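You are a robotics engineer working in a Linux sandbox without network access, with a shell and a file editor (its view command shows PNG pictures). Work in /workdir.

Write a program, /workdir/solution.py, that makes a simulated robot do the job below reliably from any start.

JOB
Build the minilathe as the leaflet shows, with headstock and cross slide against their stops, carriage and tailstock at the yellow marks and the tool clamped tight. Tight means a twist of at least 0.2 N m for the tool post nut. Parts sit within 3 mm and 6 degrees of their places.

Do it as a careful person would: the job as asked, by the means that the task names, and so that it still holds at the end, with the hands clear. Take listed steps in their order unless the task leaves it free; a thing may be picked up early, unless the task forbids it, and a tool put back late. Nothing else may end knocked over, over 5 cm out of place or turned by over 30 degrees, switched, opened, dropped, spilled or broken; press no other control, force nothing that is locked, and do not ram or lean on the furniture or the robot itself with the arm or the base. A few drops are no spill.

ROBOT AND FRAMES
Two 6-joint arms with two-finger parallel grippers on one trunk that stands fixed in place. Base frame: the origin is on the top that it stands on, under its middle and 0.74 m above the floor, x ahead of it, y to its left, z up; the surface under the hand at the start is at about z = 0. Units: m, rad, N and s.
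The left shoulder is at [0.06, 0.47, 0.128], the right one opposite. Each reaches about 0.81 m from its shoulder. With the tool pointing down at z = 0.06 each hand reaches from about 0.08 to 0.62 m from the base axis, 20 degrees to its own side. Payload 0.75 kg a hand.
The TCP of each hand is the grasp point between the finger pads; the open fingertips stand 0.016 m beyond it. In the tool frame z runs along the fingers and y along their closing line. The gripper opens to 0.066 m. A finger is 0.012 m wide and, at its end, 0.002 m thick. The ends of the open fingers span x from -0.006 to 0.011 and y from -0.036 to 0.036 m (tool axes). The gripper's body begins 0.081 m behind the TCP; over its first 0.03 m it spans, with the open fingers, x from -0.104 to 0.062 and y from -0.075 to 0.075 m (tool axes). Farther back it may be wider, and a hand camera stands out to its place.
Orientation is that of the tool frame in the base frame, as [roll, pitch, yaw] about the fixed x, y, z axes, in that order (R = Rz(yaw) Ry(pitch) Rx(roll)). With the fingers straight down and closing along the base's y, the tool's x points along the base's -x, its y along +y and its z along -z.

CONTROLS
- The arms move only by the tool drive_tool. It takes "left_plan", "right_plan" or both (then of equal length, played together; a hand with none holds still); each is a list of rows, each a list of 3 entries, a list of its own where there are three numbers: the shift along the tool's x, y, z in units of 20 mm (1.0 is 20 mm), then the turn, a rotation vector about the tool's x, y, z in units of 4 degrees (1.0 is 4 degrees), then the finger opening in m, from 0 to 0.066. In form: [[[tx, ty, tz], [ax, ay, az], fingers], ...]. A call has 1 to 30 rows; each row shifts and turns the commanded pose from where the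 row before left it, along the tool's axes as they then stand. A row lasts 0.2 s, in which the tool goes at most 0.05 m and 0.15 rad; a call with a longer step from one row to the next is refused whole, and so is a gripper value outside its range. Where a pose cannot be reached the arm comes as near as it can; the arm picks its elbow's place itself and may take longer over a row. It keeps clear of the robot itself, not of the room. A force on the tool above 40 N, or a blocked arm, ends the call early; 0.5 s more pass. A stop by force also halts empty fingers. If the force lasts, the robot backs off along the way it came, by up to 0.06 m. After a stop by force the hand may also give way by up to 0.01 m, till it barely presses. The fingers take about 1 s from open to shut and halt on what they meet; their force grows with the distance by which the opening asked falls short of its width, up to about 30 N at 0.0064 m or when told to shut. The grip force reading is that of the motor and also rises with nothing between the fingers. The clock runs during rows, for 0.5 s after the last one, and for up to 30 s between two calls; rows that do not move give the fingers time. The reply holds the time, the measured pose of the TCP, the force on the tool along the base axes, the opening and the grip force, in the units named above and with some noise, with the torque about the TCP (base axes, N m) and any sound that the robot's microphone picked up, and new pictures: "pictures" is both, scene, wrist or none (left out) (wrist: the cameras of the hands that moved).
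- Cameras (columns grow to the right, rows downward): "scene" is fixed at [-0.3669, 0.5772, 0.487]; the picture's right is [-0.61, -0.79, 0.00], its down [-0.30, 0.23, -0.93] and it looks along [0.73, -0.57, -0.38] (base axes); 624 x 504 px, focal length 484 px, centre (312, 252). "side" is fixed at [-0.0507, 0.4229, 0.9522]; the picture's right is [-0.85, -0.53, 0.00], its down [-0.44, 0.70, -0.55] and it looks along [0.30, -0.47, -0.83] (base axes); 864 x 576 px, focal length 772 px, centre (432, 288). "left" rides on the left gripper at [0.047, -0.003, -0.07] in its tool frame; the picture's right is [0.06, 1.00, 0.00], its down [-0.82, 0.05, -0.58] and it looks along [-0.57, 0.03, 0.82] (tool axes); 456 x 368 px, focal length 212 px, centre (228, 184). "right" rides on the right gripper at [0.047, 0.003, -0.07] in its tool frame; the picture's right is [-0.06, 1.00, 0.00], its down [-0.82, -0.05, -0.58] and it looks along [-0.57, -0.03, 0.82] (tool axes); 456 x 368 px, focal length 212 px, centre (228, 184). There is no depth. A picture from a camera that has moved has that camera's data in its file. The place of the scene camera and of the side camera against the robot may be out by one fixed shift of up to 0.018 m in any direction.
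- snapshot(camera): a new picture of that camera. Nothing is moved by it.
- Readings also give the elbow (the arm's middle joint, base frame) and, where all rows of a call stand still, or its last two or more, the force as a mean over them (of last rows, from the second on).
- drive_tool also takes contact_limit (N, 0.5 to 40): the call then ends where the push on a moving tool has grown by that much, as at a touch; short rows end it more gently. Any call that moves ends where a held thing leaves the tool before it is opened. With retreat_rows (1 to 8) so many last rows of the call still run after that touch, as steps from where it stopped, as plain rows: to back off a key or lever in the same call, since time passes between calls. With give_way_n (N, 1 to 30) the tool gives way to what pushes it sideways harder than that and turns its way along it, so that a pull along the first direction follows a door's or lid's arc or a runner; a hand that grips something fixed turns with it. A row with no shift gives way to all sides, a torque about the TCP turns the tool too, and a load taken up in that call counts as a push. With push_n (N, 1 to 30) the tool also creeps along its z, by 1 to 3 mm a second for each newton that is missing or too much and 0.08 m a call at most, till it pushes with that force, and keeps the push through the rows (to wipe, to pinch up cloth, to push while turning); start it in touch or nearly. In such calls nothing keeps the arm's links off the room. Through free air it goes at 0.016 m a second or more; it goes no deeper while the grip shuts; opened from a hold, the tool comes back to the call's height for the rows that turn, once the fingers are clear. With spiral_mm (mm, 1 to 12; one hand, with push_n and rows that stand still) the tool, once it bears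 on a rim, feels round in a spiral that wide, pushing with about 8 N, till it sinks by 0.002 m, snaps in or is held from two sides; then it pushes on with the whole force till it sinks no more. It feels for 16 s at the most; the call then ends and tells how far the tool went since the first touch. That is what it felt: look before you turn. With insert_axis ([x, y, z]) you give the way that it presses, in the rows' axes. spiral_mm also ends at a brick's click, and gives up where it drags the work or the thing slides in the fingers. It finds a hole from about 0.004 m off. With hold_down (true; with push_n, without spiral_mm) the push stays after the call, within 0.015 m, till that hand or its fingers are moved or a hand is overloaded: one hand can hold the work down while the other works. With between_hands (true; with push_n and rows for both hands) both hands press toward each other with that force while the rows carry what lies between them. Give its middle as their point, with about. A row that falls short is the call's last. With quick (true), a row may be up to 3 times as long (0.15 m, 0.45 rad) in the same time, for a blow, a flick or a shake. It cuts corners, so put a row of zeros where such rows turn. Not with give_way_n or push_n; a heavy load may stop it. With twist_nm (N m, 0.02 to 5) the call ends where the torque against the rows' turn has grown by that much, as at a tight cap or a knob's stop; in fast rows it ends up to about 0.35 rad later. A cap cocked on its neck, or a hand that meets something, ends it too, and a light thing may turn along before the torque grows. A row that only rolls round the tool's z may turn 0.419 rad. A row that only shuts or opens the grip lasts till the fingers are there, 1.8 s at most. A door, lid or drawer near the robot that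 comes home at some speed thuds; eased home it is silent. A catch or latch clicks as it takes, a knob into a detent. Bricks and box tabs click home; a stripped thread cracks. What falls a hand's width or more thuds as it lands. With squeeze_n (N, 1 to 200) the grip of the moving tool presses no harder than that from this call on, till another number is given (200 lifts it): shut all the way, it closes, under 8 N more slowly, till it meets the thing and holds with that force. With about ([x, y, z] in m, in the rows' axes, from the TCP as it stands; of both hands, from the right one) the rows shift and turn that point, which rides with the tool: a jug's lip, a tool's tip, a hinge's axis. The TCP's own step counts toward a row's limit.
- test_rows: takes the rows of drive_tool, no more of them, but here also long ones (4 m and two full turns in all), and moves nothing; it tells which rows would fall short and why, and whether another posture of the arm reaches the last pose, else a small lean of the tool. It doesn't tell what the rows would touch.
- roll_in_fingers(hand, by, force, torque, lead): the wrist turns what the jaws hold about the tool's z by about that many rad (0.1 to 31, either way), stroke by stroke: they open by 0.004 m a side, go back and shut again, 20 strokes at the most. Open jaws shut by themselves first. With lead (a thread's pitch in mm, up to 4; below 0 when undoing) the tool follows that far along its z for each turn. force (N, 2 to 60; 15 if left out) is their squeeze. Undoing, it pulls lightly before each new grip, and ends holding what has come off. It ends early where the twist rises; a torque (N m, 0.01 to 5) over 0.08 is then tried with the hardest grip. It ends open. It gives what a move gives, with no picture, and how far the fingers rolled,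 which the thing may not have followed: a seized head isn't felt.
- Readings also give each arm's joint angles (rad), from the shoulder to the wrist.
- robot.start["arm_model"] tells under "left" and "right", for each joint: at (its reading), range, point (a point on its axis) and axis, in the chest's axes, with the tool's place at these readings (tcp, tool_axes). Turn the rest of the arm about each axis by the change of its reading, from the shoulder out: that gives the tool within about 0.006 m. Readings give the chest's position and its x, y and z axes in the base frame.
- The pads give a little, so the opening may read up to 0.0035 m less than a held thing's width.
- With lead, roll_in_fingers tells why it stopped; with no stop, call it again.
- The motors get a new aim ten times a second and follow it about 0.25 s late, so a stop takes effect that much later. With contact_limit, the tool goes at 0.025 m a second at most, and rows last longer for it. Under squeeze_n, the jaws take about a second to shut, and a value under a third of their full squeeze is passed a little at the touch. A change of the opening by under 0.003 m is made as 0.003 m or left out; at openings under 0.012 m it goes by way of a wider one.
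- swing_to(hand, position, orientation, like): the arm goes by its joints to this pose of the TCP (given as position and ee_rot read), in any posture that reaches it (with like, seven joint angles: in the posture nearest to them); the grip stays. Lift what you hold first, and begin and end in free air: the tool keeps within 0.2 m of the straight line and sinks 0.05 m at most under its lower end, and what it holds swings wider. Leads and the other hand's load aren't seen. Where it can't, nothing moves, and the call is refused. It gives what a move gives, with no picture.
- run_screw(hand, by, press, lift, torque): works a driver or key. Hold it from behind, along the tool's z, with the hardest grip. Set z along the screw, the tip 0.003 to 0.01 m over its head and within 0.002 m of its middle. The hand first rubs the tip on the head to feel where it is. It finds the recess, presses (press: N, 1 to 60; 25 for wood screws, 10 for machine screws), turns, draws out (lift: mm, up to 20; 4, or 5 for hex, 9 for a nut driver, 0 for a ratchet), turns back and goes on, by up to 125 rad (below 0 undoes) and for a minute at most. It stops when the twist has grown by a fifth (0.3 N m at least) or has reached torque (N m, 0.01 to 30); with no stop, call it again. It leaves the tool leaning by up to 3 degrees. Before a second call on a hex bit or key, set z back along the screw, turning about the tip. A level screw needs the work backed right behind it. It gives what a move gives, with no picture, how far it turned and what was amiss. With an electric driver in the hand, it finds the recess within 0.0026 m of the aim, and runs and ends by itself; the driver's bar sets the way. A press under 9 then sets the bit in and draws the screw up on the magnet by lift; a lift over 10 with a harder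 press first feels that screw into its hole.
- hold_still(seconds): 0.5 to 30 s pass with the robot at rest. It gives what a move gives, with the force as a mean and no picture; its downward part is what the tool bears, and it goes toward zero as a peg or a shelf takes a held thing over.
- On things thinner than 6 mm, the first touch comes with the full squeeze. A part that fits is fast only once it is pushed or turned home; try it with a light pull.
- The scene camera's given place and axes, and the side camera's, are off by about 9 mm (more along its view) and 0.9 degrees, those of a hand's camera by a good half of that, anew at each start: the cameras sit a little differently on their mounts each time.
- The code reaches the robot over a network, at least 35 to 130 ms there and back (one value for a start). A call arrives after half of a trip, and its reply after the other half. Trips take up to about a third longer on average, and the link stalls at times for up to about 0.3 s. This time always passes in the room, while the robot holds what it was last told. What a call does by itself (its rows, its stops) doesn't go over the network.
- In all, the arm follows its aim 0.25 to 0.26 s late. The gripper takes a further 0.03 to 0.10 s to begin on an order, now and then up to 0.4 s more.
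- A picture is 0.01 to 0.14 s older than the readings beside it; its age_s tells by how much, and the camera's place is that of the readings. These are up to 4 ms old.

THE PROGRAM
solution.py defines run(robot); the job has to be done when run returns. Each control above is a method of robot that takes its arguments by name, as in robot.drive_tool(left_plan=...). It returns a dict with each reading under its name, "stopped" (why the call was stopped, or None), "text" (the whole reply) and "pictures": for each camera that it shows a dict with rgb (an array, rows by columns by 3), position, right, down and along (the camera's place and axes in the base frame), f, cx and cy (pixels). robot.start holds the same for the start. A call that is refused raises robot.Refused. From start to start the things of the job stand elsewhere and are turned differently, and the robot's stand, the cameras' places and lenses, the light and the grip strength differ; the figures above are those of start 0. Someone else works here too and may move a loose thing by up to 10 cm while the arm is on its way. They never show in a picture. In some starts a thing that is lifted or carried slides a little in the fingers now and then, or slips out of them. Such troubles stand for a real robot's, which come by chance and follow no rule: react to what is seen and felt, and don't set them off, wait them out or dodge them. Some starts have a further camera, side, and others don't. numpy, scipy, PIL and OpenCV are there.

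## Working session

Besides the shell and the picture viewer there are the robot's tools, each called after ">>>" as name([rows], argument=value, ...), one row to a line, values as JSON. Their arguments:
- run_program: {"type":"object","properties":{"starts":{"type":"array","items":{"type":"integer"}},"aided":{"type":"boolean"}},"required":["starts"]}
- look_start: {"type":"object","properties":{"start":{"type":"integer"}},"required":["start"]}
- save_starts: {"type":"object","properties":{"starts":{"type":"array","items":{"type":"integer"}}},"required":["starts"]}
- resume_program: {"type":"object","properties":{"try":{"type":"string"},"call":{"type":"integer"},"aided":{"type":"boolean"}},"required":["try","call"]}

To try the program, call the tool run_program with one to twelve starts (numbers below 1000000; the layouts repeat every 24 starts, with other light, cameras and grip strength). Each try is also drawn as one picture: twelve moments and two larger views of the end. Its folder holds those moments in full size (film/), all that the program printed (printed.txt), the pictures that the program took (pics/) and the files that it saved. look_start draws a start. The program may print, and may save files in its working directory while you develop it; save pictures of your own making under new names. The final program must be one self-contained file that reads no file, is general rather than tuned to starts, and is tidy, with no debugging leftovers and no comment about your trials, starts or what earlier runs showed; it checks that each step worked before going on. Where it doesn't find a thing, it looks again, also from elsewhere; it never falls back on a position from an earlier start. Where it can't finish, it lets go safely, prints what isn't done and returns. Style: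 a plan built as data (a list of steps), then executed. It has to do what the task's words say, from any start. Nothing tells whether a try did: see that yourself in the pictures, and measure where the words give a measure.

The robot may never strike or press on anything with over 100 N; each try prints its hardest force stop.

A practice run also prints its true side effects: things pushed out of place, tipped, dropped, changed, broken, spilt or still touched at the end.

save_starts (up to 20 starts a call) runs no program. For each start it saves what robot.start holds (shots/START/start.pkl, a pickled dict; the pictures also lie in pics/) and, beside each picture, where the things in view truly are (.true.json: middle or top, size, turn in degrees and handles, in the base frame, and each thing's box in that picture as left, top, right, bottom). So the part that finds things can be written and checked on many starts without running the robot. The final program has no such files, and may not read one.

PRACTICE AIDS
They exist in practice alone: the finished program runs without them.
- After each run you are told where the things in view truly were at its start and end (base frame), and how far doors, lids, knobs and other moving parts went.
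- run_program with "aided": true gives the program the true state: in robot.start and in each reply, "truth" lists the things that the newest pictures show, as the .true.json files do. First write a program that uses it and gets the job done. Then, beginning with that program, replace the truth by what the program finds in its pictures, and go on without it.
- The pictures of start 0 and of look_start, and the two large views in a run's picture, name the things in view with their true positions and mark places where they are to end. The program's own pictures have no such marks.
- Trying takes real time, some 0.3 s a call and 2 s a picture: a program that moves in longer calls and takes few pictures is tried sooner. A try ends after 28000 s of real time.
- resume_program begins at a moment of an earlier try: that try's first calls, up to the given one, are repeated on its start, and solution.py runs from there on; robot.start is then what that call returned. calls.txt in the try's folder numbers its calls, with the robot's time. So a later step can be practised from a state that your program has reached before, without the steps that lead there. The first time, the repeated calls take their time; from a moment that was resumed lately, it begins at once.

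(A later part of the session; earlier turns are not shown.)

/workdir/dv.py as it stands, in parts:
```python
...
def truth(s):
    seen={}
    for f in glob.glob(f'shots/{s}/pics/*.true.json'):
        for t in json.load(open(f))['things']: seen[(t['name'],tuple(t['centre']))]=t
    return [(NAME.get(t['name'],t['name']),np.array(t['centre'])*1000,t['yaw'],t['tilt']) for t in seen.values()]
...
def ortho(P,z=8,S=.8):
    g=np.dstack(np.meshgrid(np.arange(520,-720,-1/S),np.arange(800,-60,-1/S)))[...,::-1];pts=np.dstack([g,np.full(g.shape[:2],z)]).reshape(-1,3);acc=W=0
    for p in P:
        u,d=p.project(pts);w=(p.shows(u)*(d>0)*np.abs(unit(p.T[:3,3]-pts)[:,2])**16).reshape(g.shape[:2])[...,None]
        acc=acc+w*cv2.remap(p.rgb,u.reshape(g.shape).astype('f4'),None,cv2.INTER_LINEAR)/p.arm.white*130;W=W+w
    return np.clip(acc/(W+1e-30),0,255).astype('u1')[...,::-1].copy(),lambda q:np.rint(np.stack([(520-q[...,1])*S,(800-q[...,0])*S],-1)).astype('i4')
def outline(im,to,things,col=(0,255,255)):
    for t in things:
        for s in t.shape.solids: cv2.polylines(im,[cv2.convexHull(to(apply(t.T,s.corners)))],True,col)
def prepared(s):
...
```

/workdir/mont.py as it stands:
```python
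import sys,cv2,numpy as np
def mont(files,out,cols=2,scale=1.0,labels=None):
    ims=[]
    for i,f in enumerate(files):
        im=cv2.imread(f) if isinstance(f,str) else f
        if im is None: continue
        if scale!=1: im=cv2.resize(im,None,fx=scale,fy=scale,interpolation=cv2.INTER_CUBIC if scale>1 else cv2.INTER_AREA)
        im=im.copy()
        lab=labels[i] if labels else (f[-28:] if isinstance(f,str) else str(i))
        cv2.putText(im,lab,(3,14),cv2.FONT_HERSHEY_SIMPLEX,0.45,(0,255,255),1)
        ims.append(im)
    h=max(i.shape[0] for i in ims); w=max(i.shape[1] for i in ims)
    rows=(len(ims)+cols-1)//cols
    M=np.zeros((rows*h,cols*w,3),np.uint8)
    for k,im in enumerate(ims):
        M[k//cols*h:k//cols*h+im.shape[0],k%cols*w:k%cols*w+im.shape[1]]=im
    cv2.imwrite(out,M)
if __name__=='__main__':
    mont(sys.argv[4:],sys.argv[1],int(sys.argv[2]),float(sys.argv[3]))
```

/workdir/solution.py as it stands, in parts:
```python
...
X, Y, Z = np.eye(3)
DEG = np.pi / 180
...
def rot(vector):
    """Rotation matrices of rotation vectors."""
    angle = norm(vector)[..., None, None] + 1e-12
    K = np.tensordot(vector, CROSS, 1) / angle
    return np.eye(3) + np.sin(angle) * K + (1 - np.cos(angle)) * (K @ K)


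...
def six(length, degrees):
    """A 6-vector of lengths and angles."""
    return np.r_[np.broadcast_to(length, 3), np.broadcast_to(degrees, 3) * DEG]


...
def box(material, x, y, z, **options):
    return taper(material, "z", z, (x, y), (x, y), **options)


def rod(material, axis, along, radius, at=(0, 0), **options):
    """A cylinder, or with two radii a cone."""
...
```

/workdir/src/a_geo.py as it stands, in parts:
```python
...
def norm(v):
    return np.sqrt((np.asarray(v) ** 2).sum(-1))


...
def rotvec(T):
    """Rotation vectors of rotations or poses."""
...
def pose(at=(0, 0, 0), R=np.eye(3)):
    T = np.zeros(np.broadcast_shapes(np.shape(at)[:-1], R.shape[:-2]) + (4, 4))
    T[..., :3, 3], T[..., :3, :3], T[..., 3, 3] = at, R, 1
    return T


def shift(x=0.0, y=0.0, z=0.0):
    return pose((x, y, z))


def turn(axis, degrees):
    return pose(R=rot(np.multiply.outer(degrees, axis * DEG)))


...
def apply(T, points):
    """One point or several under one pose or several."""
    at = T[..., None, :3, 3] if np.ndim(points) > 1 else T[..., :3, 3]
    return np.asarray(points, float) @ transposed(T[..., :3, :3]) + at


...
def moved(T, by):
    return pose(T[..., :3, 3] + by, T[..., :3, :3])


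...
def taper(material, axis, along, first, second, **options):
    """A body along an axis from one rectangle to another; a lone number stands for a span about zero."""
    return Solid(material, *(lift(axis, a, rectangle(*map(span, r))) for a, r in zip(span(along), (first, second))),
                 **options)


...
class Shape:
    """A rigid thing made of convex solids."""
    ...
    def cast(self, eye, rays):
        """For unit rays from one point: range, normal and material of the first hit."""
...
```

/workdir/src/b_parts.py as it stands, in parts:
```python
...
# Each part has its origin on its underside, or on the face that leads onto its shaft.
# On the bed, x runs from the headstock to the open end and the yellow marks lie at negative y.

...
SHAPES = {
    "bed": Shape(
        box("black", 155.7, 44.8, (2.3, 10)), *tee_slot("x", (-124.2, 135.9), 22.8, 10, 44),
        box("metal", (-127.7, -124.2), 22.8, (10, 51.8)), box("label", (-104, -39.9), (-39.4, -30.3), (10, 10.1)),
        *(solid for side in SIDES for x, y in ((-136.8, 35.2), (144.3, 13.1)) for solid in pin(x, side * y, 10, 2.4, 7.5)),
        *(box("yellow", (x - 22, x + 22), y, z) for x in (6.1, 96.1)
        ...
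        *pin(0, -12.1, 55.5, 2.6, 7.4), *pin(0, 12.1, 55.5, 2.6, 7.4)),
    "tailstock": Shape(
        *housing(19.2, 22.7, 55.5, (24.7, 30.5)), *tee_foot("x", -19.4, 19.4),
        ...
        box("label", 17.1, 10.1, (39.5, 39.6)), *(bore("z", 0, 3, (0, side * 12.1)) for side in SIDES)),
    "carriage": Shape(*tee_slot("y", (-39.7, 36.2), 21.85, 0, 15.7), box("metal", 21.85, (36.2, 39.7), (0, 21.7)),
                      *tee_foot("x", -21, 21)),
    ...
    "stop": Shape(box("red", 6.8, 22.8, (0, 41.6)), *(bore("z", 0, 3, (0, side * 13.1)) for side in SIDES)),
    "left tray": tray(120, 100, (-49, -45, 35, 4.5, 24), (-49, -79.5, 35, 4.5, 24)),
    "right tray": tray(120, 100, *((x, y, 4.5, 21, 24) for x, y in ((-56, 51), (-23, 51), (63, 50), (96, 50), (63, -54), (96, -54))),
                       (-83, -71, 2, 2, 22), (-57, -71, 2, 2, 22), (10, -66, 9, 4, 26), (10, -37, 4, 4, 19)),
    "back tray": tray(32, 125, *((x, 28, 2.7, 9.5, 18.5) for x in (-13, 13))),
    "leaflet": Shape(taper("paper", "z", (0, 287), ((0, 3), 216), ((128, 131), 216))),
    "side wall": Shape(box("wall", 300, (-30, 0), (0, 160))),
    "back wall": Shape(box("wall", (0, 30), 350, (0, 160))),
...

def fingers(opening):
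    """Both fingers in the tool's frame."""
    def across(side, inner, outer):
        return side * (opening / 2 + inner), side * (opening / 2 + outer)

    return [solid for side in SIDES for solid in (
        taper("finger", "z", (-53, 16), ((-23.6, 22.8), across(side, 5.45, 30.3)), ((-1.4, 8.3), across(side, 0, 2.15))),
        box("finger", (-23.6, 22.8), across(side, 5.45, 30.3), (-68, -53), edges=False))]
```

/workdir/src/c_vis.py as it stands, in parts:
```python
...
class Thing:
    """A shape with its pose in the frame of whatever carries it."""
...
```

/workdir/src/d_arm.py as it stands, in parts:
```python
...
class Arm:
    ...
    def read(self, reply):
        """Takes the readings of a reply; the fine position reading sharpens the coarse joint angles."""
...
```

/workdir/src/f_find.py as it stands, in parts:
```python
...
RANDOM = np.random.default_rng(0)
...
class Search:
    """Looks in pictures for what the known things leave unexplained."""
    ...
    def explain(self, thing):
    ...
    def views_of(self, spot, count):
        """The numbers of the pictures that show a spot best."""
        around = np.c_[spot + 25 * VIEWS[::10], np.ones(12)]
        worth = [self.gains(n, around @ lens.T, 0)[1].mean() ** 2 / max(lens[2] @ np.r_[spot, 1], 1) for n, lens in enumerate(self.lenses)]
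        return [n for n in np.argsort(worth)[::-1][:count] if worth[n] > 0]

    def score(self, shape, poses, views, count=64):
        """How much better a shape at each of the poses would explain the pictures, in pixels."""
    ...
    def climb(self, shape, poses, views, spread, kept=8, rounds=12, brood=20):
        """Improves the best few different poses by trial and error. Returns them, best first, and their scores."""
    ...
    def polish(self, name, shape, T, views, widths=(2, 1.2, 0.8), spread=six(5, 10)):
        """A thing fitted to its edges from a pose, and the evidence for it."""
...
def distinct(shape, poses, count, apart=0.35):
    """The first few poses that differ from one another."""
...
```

View /workdir/v/a.png

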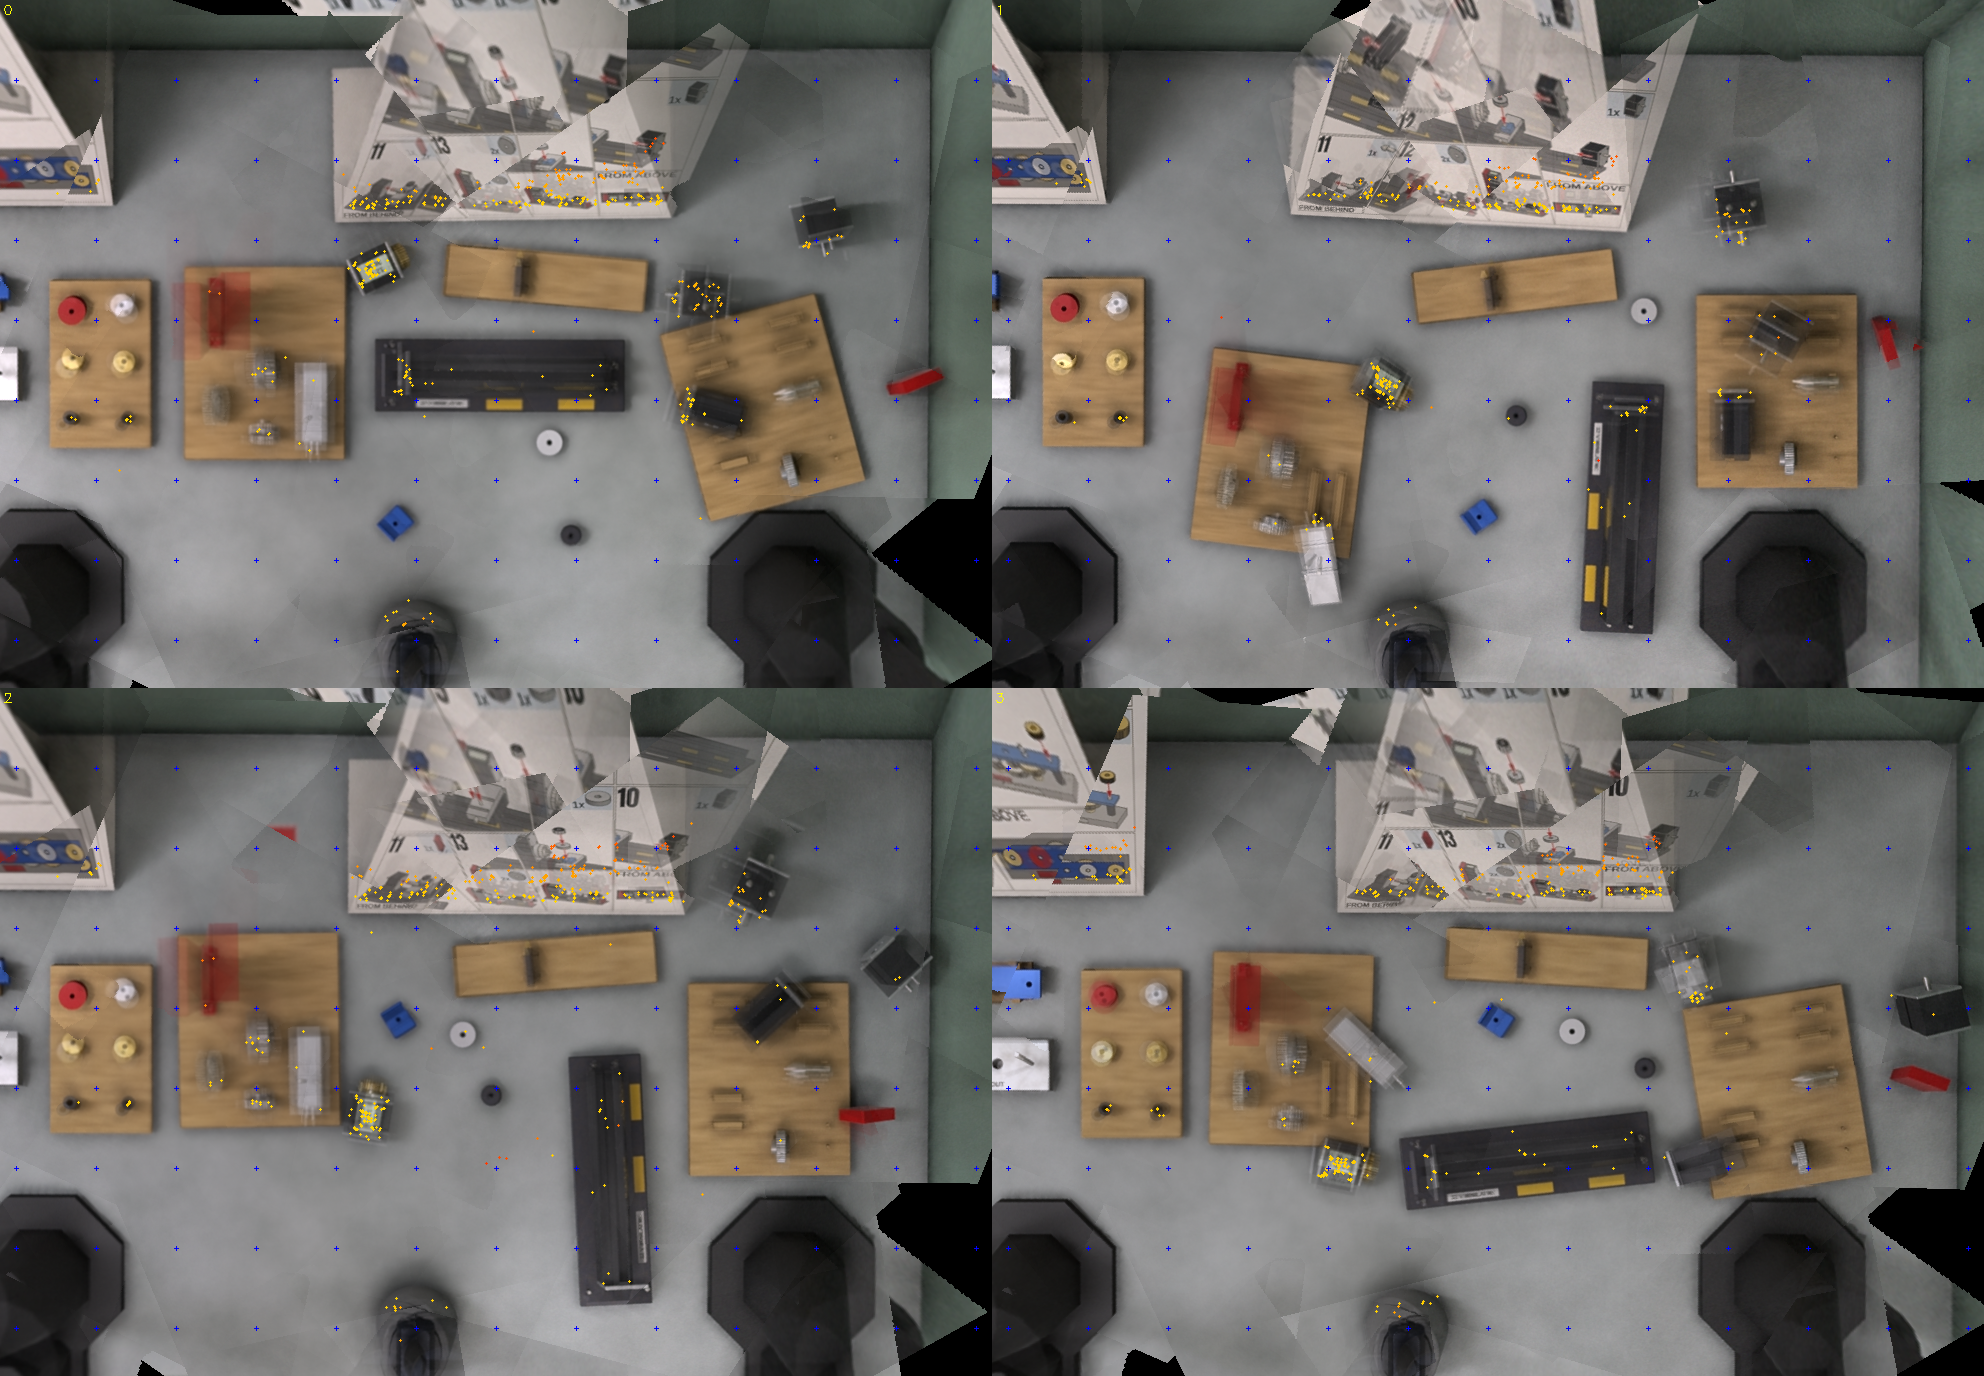

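```bash
cd /workdir && python3 - <<'EOF'
s=open('src/b_parts.py').read()
i=s.index('    "side wall"');j=s.index('}\n',i)
s=s[:i]+'''    "room": Shape(box("wall", (-550, 0), (-10, 0), (0, 120)), box("wall", (0, 10), (0, 400), (0, 120)),
                  box("wall", (0, 10), (850, 1000), (0, 120)), box("table", (-550, 0), (0, 50), (-1, 0), edges=False),
                  box("table", (-50, 0), (0, 1000), (-1, 0), edges=False)),
'''+s[j:]
s=s.replace('''

def fingers(''','''# What has to be kept clear of: the walls and the other kit from the room's corner, the robot's own feet and post.
ROOM = Shape(box("unknown", (-1100, 60), (-60, 0), (0, 900)), box("unknown", (0, 60), (0, 1700), (0, 900)),
             box("unknown", (-510, -270), (968, 1400), (0, 65)),
             taper("unknown", "z", (0, 300), ((-200, 0), (1020, 1500)), ((-70, 0), (1020, 1500))))
ARM_FOOT = Shape(rod("unknown", "z", (0, 22), 108), rod("unknown", "z", (22, 150), 62), box("unknown", (-200, -40), 60, (0, 70)))
TRUNK = Shape(rod("unknown", "z", (0, 125), 54), taper("unknown", "z", (125, 900), (30, 30), ((-290, -230), 30)))


def fingers(''')
open('src/b_parts.py','w').write(s)
s=open('src/f_find.py').read()
s+='''

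def level_poses(xs, ys, yaws):
    return np.array([shift(x, y) for x, y in product(xs, ys)])[:, None] @ turn(Z, yaws)


def find_fixture(search, name, xs, ys, yaw):
    """Finds something large that stands level, within ranges of place and turn."""
    shape, views = SHAPES[name], range(len(search.pictures))
    poses = level_poses(np.arange(*xs, 20), np.arange(*ys, 20), np.arange(-yaw, yaw + 1, min(yaw, 12))).reshape(-1, 4, 4)
    best = search.climb(shape, poses, views, six((10, 10, 0), (0, 0, min(yaw / 3, 5))), kept=3)[0][0]
    trials = [best, best @ turn(Z, 180)] if yaw == 180 else [best]
    return max((search.polish(name, shape, T, views, (5, 3, 1.5), six((10, 10, 0.01), (0.01, 0.01, 3))) for T in trials),
               key=lambda found: found[1])


SIDE_UP = [turn(X, degrees) for degrees in (0, 90, 180, 270)] + [turn(Y, 90), turn(Y, -90)]
BOX_TURNS = np.array([turn(Z, degrees) @ up for up in SIDE_UP for degrees in (0, 90, 180, 270)])


def resting_poses(shape, spot, ground, count):
    """Poses, on any of its sides and some of them propped up, in which a part might lie at a spot."""
    poses = turn(Z, RANDOM.uniform(0, 90, count)) @ BOX_TURNS[np.arange(count) % 24]
    propped = RANDOM.random((count, 1)) < 0.4
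    poses = pose(R=rot(RANDOM.normal(size=(count, 3)) * 14 * DEG * propped)) @ poses @ pose(-shape.centre)
    lowest = apply(poses, shape.corners[::3])[..., 2].min(1)
    aside = RANDOM.normal(size=(count, 2)) * (2 + shape.radius / 5) * RANDOM.random((count, 1)) * 1.5
    return moved(poses, np.c_[spot[:2] + aside, ground + RANDOM.uniform(-1, 8, count) - lowest])


def settle_on(search, name, poses, views, tried=2):
    """Of some rough poses of a part and their turned twins, the one that the pictures bear out best, with the evidence."""
    shape = SHAPES[name]
    spread = six(2 + shape.radius / 12, 12)
    poses, _ = search.climb(shape, poses, views, spread)
    twins = poses[0] @ pose(shape.centre) @ BOX_TURNS @ pose(-shape.centre)
    poses, scores = search.climb(shape, np.r_[poses, twins], views, spread * six(1, 0.5 / DEG), kept=12, rounds=8)
    poses = distinct(shape, poses[scores >= scores[0] - 0.25 * abs(scores[0])], tried)
    return max((search.polish(name, shape, T, views) for T in poses), key=lambda found: found[1])


def find_parts(search, names, low, high):
    """Shares out the unexplained spots between two corners among the named parts. Returns those that were found."""
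    spots = search.spots(low, high, 2 * len(names) + 10)
    views = [search.views_of(spot, 8) for spot in spots]
    grounds = [min(200 - cast(search.known, np.r_[spot[:2], 200], -Z[None])[0][0], 12) for spot in spots]
    places, found = [], {}
    for name in dict.fromkeys(names):
        shape = SHAPES[name]
        poses = [resting_poses(shape, spot, ground, 720) for spot, ground in zip(spots, grounds)]
        scores = np.array([search.score(shape, p[:360], v[:5], 32).max() for p, v in zip(poses, views)])
        for n in np.argsort(-scores)[:2 + 2 * names.count(name)]:
            if scores[n] > max(0.35 * scores.max(), 0):
                thing, evidence = settle_on(search, name, poses[n], views[n])
                place = next((k for k, middle in enumerate(places) if norm(middle - thing.middle) < 30), len(places))
                places += [thing.middle] * (place == len(places))
                if evidence > found.get((name, place), (None, 0))[1]:
                    found[name, place] = thing, evidence
    table = np.array([[found.get((name, place), (None, 0))[1] for place in range(len(places))] for name in names])
    DEBUG.update(table=table, places=places, spots=spots)  # dev
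    return [found[names[row], place] for row, place in zip(*linear_sum_assignment(table, maximize=True)) if table[row, place] > 0]


DEBUG = {}  # dev
'''
open('src/f_find.py','w').write(s)
EOF
cat > t25.py <<'EOF'
from dv import *
import sys
FIX=[("room",(690,800),(-740,-580),4),("leaflet",(460,620),(-220,80),12),("bed",(80,480),(-380,120),180),("left tray",(200,450),(80,280),24),("right tray",(200,450),(-540,-320),24),("back tray",(380,540),(-320,-40),24)]
BIG=['guard','slide','headstock','tailstock','motor','carriage','stop','chuck'];SMALL=['gear','wheel','wheel','post','ring','centre','nut','tool']
out=[]
for s in map(int,sys.argv[1:]):
    A,P,sp=prepared(s);t0=time.time();known=[Thing('foot',ARM_FOOT,shift(*a.shoulder[:2])) for a in A]+[Thing('trunk',TRUNK,shift())]
    S=Search(P,known);msg=f'{s} init {time.time()-t0:.1f} '
    for n,*r in FIX:
        t,e=find_fixture(S,n,*r);msg+=f'{n} {t.T[:2,3].round()} {rotvec(t.T)[2]/DEG:.1f} e{e:.0f}; '
        if n=='room': t=Thing('room',ROOM,t.T);ymax=t.T[1,3]+965
        S.explain(t)
    msg+=f'{time.time()-t0:.1f}s';print(msg);tr=truth(s);msg=''
    for names in(BIG,SMALL):
        for t,e in find_parts(S,names,(-20,-720),(740,ymax)):
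            S.explain(t);c=[(norm(c-t.middle),yaw,tilt) for n,c,yaw,tilt in tr if n==t.name];d=min(c) if c else(0,0,0);tl=np.degrees(np.arccos(np.clip(t.T[2,2],-1,1)));yw=(np.degrees(np.arctan2(t.T[1,0],t.T[0,0]))-d[1]+180)%360-180
            rnd=t.name in('chuck','gear','wheel','centre','ring','nut');bad=d[0]>6 or(not rnd and(abs(tl-d[2])>6 or(d[2]<45 and abs(yw)>8 and t.name not in('guard','tool') and not(t.name=='stop' and abs(yw)>172))))
            msg+=f' {t.name}:{e:.0f}'+(f'(!d{d[0]:.0f} y{yw:.0f} t{tl:.0f}/{d[2]})' if bad else '')+(str(t.T[:3,2].round().astype(int)).replace(' ','') if rnd else '')
        msg+=f' |{time.time()-t0:.1f}s'
    print('   ',msg);im,to=ortho(P);outline(im,to,S.known);out.append(im);pickle.dump([(t.name,t.T) for t in S.known],open(f'/tmp/found{s}.pkl','wb'))
mont(out,'v/a.png',2)
EOF
OMP_NUM_THREADS=1 python3 t25.py 1 4 13 17
```

```text
1 init 0.6 room [ 745. -645.] 0.1 e7327; leaflet [ 536. -114.] 3.4 e12152; bed [ 331. -104.] -90.1 e25957; left tray [347. 189.] -0.1 e25064; right tray [ 293. -433.] 14.8 e23033; back tray [ 454. -162.] -4.9 e10524; 6.9s
     guard:4247 slide:3487(!d3 y-0 t6/0) headstock:3387 tailstock:1499(!d11 y176 t4/0) motor:3022 carriage:2712 stop:61(!d7 y-3 t114/0) chuck:633[0-10] |17.7s gear:736[010] wheel:585[-100] wheel:380[0-10] post:1199 ring:111(!d331 y-169 t171/0)[00-1] centre:430[010] nut:613[001] tool:106(!d264 y-70 t147/0) |24.6s
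4 init 0.4 room [ 736. -646.] -0.4 e9075; leaflet [526. -58.] -2.9 e15490; bed [ 166. -267.] 177.3 e23405; left tray [235. 158.] -7.1 e30793; right tray [ 313. -461.] 0.3 e22124; back tray [ 443. -134.] 6.8 e13153; 3.8s
     guard:3665 slide:2155 headstock:2708(!d7 y-3 t9/0) tailstock:3378 motor:3706 carriage:2841 stop:416 chuck:1136[0-10] |13.3s gear:848[010] wheel:632[-100] wheel:540[0-10] post:1269 ring:547[001] centre:402[010] nut:781[001] tool:32(!d401 y-176 t157/0) |19.1s
13 init 0.4 room [ 743. -648.] -0.4 e8668; leaflet [ 522. -128.] -0.4 e17711; bed [ 185. -243.] 2.7 e21691; left tray [373. 197.] 0.9 e23207; right tray [ 313. -441.] 0.3 e27199; back tray [ 457. -174.] 4.3 e11934; 3.6s
     guard:4511 slide:3393 tailstock:1510(!d187 y110 t7/0) motor:3349 carriage:3599 stop:727 chuck:954(!d63 y29 t30/90)[001] |11.2s gear:782[010] wheel:652[-100] wheel:577[0-10] post:1339 ring:337(!d255 y35 t139/0)[01-1] centre:411[010] nut:736[001] tool:64(!d357 y87 t169/0) |15.6s
17 init 0.4 room [ 792. -697.] -1.3 e3968; leaflet [ 527. -137.] 1.2 e17140; bed [ 210. -149.] -83.7 e25173; left tray [349. 146.] -1.2 e28889; right tray [ 298. -461.] 9.0 e27090; back tray [ 463. -174.] -3.3 e11168; 3.8s
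     guard:3299 slide:3110 headstock:3670 tailstock:1089(!d735 y73 t95/0) motor:394(!d155 y136 t103/18) carriage:2950 stop:340 chuck:810[0-10] |12.4s gear:927[010] wheel:721[-100] wheel:339[0-10] post:1387 ring:346(!d289 y-130 t137/0)[0-1-1] centre:114(!d202 y179 t85/90)[100] nut:746[001] tool:75(!d477 y-71 t87/0) |17.3s
```

```bash
cd /workdir && ls && wc -l src/*.py && cat src/a_geo.py
```

```text
ba.py
ba0.pkl
ba1.pkl
body.py
build.py
cal0.py
crops.py
devlib.py
dm.py
dv.py
exlib.py
exp1.py
exp2.py
exp3.py
exp4.py
exp5.py
exp6.py
exp7.py
exp8.py
exp9.py
log0.pkl
log1.pkl
mont.py
old
pics
runs
shots
solution.py
src
start0
t1.py
t10.py
t11.py
t12.py
t13.py
t14.py
t15.py
t16.py
t17.py
t18.py
t19.py
t2.py
t20.py
t21.py
t22.py
t23.py
t24.py
t25.py
t3.py
t4.py
t5.py
t6.py
t7.py
t8.py
t9.py
tr.py
v
  228 src/a_geo.py
  114 src/b_parts.py
  181 src/c_vis.py
  133 src/d_arm.py
   97 src/e_calib.py
  260 src/f_find.py
 1013 total
"""Builds the minilathe of the leaflet with two arms and their hand cameras.

Lengths are millimetres and poses are 4 x 4 matrices throughout; only the calls to the robot use metres.
"""
from copy import copy
from dataclasses import dataclass, field
from functools import cache, cached_property
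from itertools import combinations, product

import cv2
import numpy as np
from scipy.optimize import linear_sum_assignment
from scipy.spatial import cKDTree

X, Y, Z = np.eye(3)
DEG = np.pi / 180


# ---------------------------------------------------------------- poses

def norm(v):
    return np.sqrt((np.asarray(v) ** 2).sum(-1))


def unit(v):
    return v / np.maximum(norm(v), 1e-12)[..., None]


def transposed(M):
    return np.swapaxes(M, -1, -2)


CROSS = np.cross(np.eye(3), np.eye(3)[:, None])


def rot(vector):
    """Rotation matrices of rotation vectors."""
    angle = norm(vector)[..., None, None] + 1e-12
    K = np.tensordot(vector, CROSS, 1) / angle
    return np.eye(3) + np.sin(angle) * K + (1 - np.cos(angle)) * (K @ K)


def rotvec(T):
    """Rotation vectors of rotations or poses."""
    R = T[..., :3, :3]
    skew = (R - transposed(R))[..., (2, 0, 1), (1, 2, 0)] / 2
    cosine = (np.einsum("...ii", R) - 1) / 2
    axis = unit(skew)
    if np.any(cosine < -0.999):
        square = R + transposed(R) - 2 * cosine[..., None, None] * np.eye(3)
        longest = np.take_along_axis(square, norm(square).argmax(-1)[..., None, None], -2)[..., 0, :]
        longest = unit(longest) * np.where((longest * skew).sum(-1) < 0, -1, 1)[..., None]
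        axis = np.where(cosine[..., None] < -0.999, longest, axis)
    return axis * np.arctan2(norm(skew), cosine)[..., None]


def pose(at=(0, 0, 0), R=np.eye(3)):
    T = np.zeros(np.broadcast_shapes(np.shape(at)[:-1], R.shape[:-2]) + (4, 4))
    T[..., :3, 3], T[..., :3, :3], T[..., 3, 3] = at, R, 1
    return T


def shift(x=0.0, y=0.0, z=0.0):
    return pose((x, y, z))


def turn(axis, degrees):
    return pose(R=rot(np.multiply.outer(degrees, axis * DEG)))


def inv(T):
    R = transposed(T[..., :3, :3])
    return pose(-(R @ T[..., :3, 3:])[..., 0], R)


def apply(T, points):
    """One point or several under one pose or several."""
    at = T[..., None, :3, 3] if np.ndim(points) > 1 else T[..., :3, 3]
    return np.asarray(points, float) @ transposed(T[..., :3, :3]) + at


def nudge(T, step):
    """T shifted and turned about its own origin by a 6-vector in base axes."""
    return pose(T[..., :3, 3] + step[..., :3], rot(step[..., 3:]) @ T[..., :3, :3])


def gap(A, B):
    """The nudge that takes A to B."""
    return np.concatenate([B[..., :3, 3] - A[..., :3, 3], rotvec(B[..., :3, :3] @ transposed(A[..., :3, :3]))], -1)


def moved(T, by):
    return pose(T[..., :3, 3] + by, T[..., :3, :3])


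def six(length, degrees):
    """A 6-vector of lengths and angles."""
    return np.r_[np.broadcast_to(length, 3), np.broadcast_to(degrees, 3) * DEG]


# ---------------------------------------------------------------- solids

# For each material: its usual colour; the mean and spread of its brightness, redness and blueness against the
# table's; and how often it lies outside the large smooth areas of a picture.
MATERIALS = {
    "unknown": ((120, 120, 120), (0, 0, 0), (1, 2, 2), 0.5),
    "table": ((135, 135, 135), (-0.12, 0, 0), (0.33, 0.18, 0.18), 0.12),
    "wall": ((85, 115, 90), (-0.5, -1.1, -1.0), (0.45, 0.3, 0.3), 0.3),
    "paper": ((190, 185, 170), (0.15, 0.35, -0.6), (0.4, 0.22, 0.28), 0.8),
    "finger": ((30, 30, 30), (-1.4, 0, 0), (0.5, 0.4, 0.4), 0.5),
    "wood": ((150, 112, 68), (-0.3, 1.5, -2.0), (0.4, 0.14, 0.17), 0.4),
    "metal": ((150, 150, 150), (-0.1, 0.25, -0.35), (0.45, 0.4, 0.5), 0.9),
    "black": ((42, 42, 46), (-1.1, 0.3, 0.25), (0.5, 0.35, 0.5), 0.85),
    "hole": ((15, 15, 15), (-1.8, 0.2, 0), (0.6, 0.6, 0.6), 0.9),
    "red": ((140, 22, 26), (-1.1, 3.3, -0.2), (0.5, 0.45, 0.7), 0.7),
    "blue": ((28, 68, 150), (-0.55, -2.1, 2.45), (0.45, 0.5, 0.35), 0.8),
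    "yellow": ((200, 155, 35), (-0.35, 1.5, -2.9), (0.35, 0.2, 0.4), 0.9),
    "brass": ((160, 125, 45), (-0.6, 1.45, -2.6), (0.5, 0.4, 0.4), 0.9),
    "label": ((195, 205, 185), (0.2, -0.3, -0.55), (0.4, 0.35, 0.4), 0.9),
}
MATERIAL = {name: index for index, name in enumerate(MATERIALS)}


class Solid:
    """A convex body between two polygons with equally many corners."""

    def __init__(self, material, first, second, smooth=False, edges=True):
        first, second = np.array(first, float), np.array(second, float)
        n = len(first)
        k = np.arange(n)
        after = (k + 1) % n
        self.material, self.smooth, self.edges = MATERIAL[material], smooth, edges
        self.corners = np.r_[first, second]
        self.centre = (self.corners.min(0) + self.corners.max(0)) / 2
        self.radius = norm(self.corners - self.centre).max()
        normals = np.r_[np.cross(second[after] - first, second - first[after]),
                        [np.cross(ring - ring[0], ring[after] - ring[0]).sum(0) for ring in (first, second)]]
        on_face = np.r_[(first + second + first[after] + second[after]) / 4, [first.mean(0), second.mean(0)]]
        outward = np.sign(((on_face - self.corners.mean(0)) * normals).sum(1))
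        self.normals = unit(normals) * outward[:, None]
        self.offsets = (self.corners @ self.normals.T).max(0)
        self.ends = np.r_[np.c_[k, after], np.c_[k, after] + n, np.c_[k, k + n]]
        self.sides = np.r_[np.c_[k, 0 * k + n], np.c_[k, 0 * k + n + 1], np.c_[k, (k - 1) % n]]
        self.outline_only = np.r_[np.zeros(2 * n, bool), np.full(n, smooth)]


def lift(axis, along, section):
    """3-D points of a section, given in the two other coordinates, at a place along an axis."""
    return np.insert(np.array(section, float), "xyz".index(axis), along, axis=1)


def rectangle(u, v):
    return [(u[0], v[0]), (u[1], v[0]), (u[1], v[1]), (u[0], v[1])]


def span(half):
    return (-half, half) if np.isscalar(half) else half


def taper(material, axis, along, first, second, **options):
    """A body along an axis from one rectangle to another; a lone number stands for a span about zero."""
    return Solid(material, *(lift(axis, a, rectangle(*map(span, r))) for a, r in zip(span(along), (first, second))),
                 **options)


def box(material, x, y, z, **options):
    return taper(material, "z", z, (x, y), (x, y), **options)


def rod(material, axis, along, radius, at=(0, 0), **options):
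    """A cylinder, or with two radii a cone."""
    radii = np.broadcast_to(radius, 2)
    n = 12 if radii.max() < 4.5 else 20 if radii.max() < 10 else 32
    angles = (np.arange(n) + 0.5) * 2 * np.pi / n
    circle = np.c_[np.cos(angles), np.sin(angles)] * (2 / 3 / np.cos(np.pi / n) + 1 / 3)
    return Solid(material, *(lift(axis, a, circle * r + at) for a, r in zip(span(along), radii)), smooth=True, **options)


class Shape:
    """A rigid thing made of convex solids."""

    def __init__(self, *solids):
        self.solids = solids
        self.corners = np.concatenate([s.corners for s in solids])
        self.low, self.high = self.corners.min(0), self.corners.max(0)
        self.centre = (self.low + self.high) / 2
        self.radius = norm(self.corners - self.centre).max()
        self.normals = np.concatenate([s.normals for s in solids])
        self.offsets = np.concatenate([s.offsets for s in solids])
        self.first_face = np.cumsum([0] + [len(s.normals) for s in solids])[:-1]
        first_corner = np.cumsum([0] + [len(s.corners) for s in solids])
        drawn = [i for i, s in enumerate(solids) if s.edges] or [0]
        ends = np.concatenate([solids[i].ends + first_corner[i] for i in drawn])
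        along = self.corners[ends[:, 1]] - self.corners[ends[:, 0]]
        counts = np.ceil(norm(along) / 1.2).astype(int)
        edge = np.repeat(np.arange(len(ends)), counts)
        # Marks are points closely spaced along the edges, each with the piece of edge that it stands for.
        self.mark_ends = ends[edge]
        self.mark_share = np.concatenate([(np.arange(n) + 0.5) / n for n in counts])[:, None]
        self.marks = self.corners[ends[edge, 0]] + along[edge] * self.mark_share
        self.pieces = along[edge] / counts[edge, None]
        self.sides = np.concatenate([solids[i].sides + self.first_face[i] for i in drawn])[edge]
        self.outline_only = np.concatenate([solids[i].outline_only for i in drawn])[edge]

    def distance(self, points):
        """Lower bound of the distance of points from the surface; negative inside."""
        heights = points @ self.normals.T - self.offsets
        return np.maximum.reduceat(heights, self.first_face, axis=1).min(1)

    def cast(self, eye, rays):
        """For unit rays from one point: range, normal and material of the first hit."""
        reach = np.full(len(rays), np.inf)
        normal = np.zeros((len(rays), 3))
        material = np.zeros(len(rays), int)
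        for solid in self.solids:
            to_centre = solid.centre - eye
            near = np.flatnonzero(to_centre @ to_centre - (rays @ to_centre) ** 2 < solid.radius ** 2)
            if not near.size:
                continue
            slope = rays[near] @ solid.normals.T
            t = (solid.offsets - solid.normals @ eye) / np.where(slope == 0, 1e-12, slope)
            entering = np.where(slope < 0, t, -np.inf)
            face = entering.argmax(1)
            enter = entering[np.arange(len(near)), face]
            hit = (enter > 0) & (enter < np.where(slope >= 0, t, np.inf).min(1)) & (enter < reach[near])
            near = near[hit]
            reach[near], normal[near], material[near] = enter[hit], solid.normals[face[hit]], solid.material
        return reach, normal, material
```

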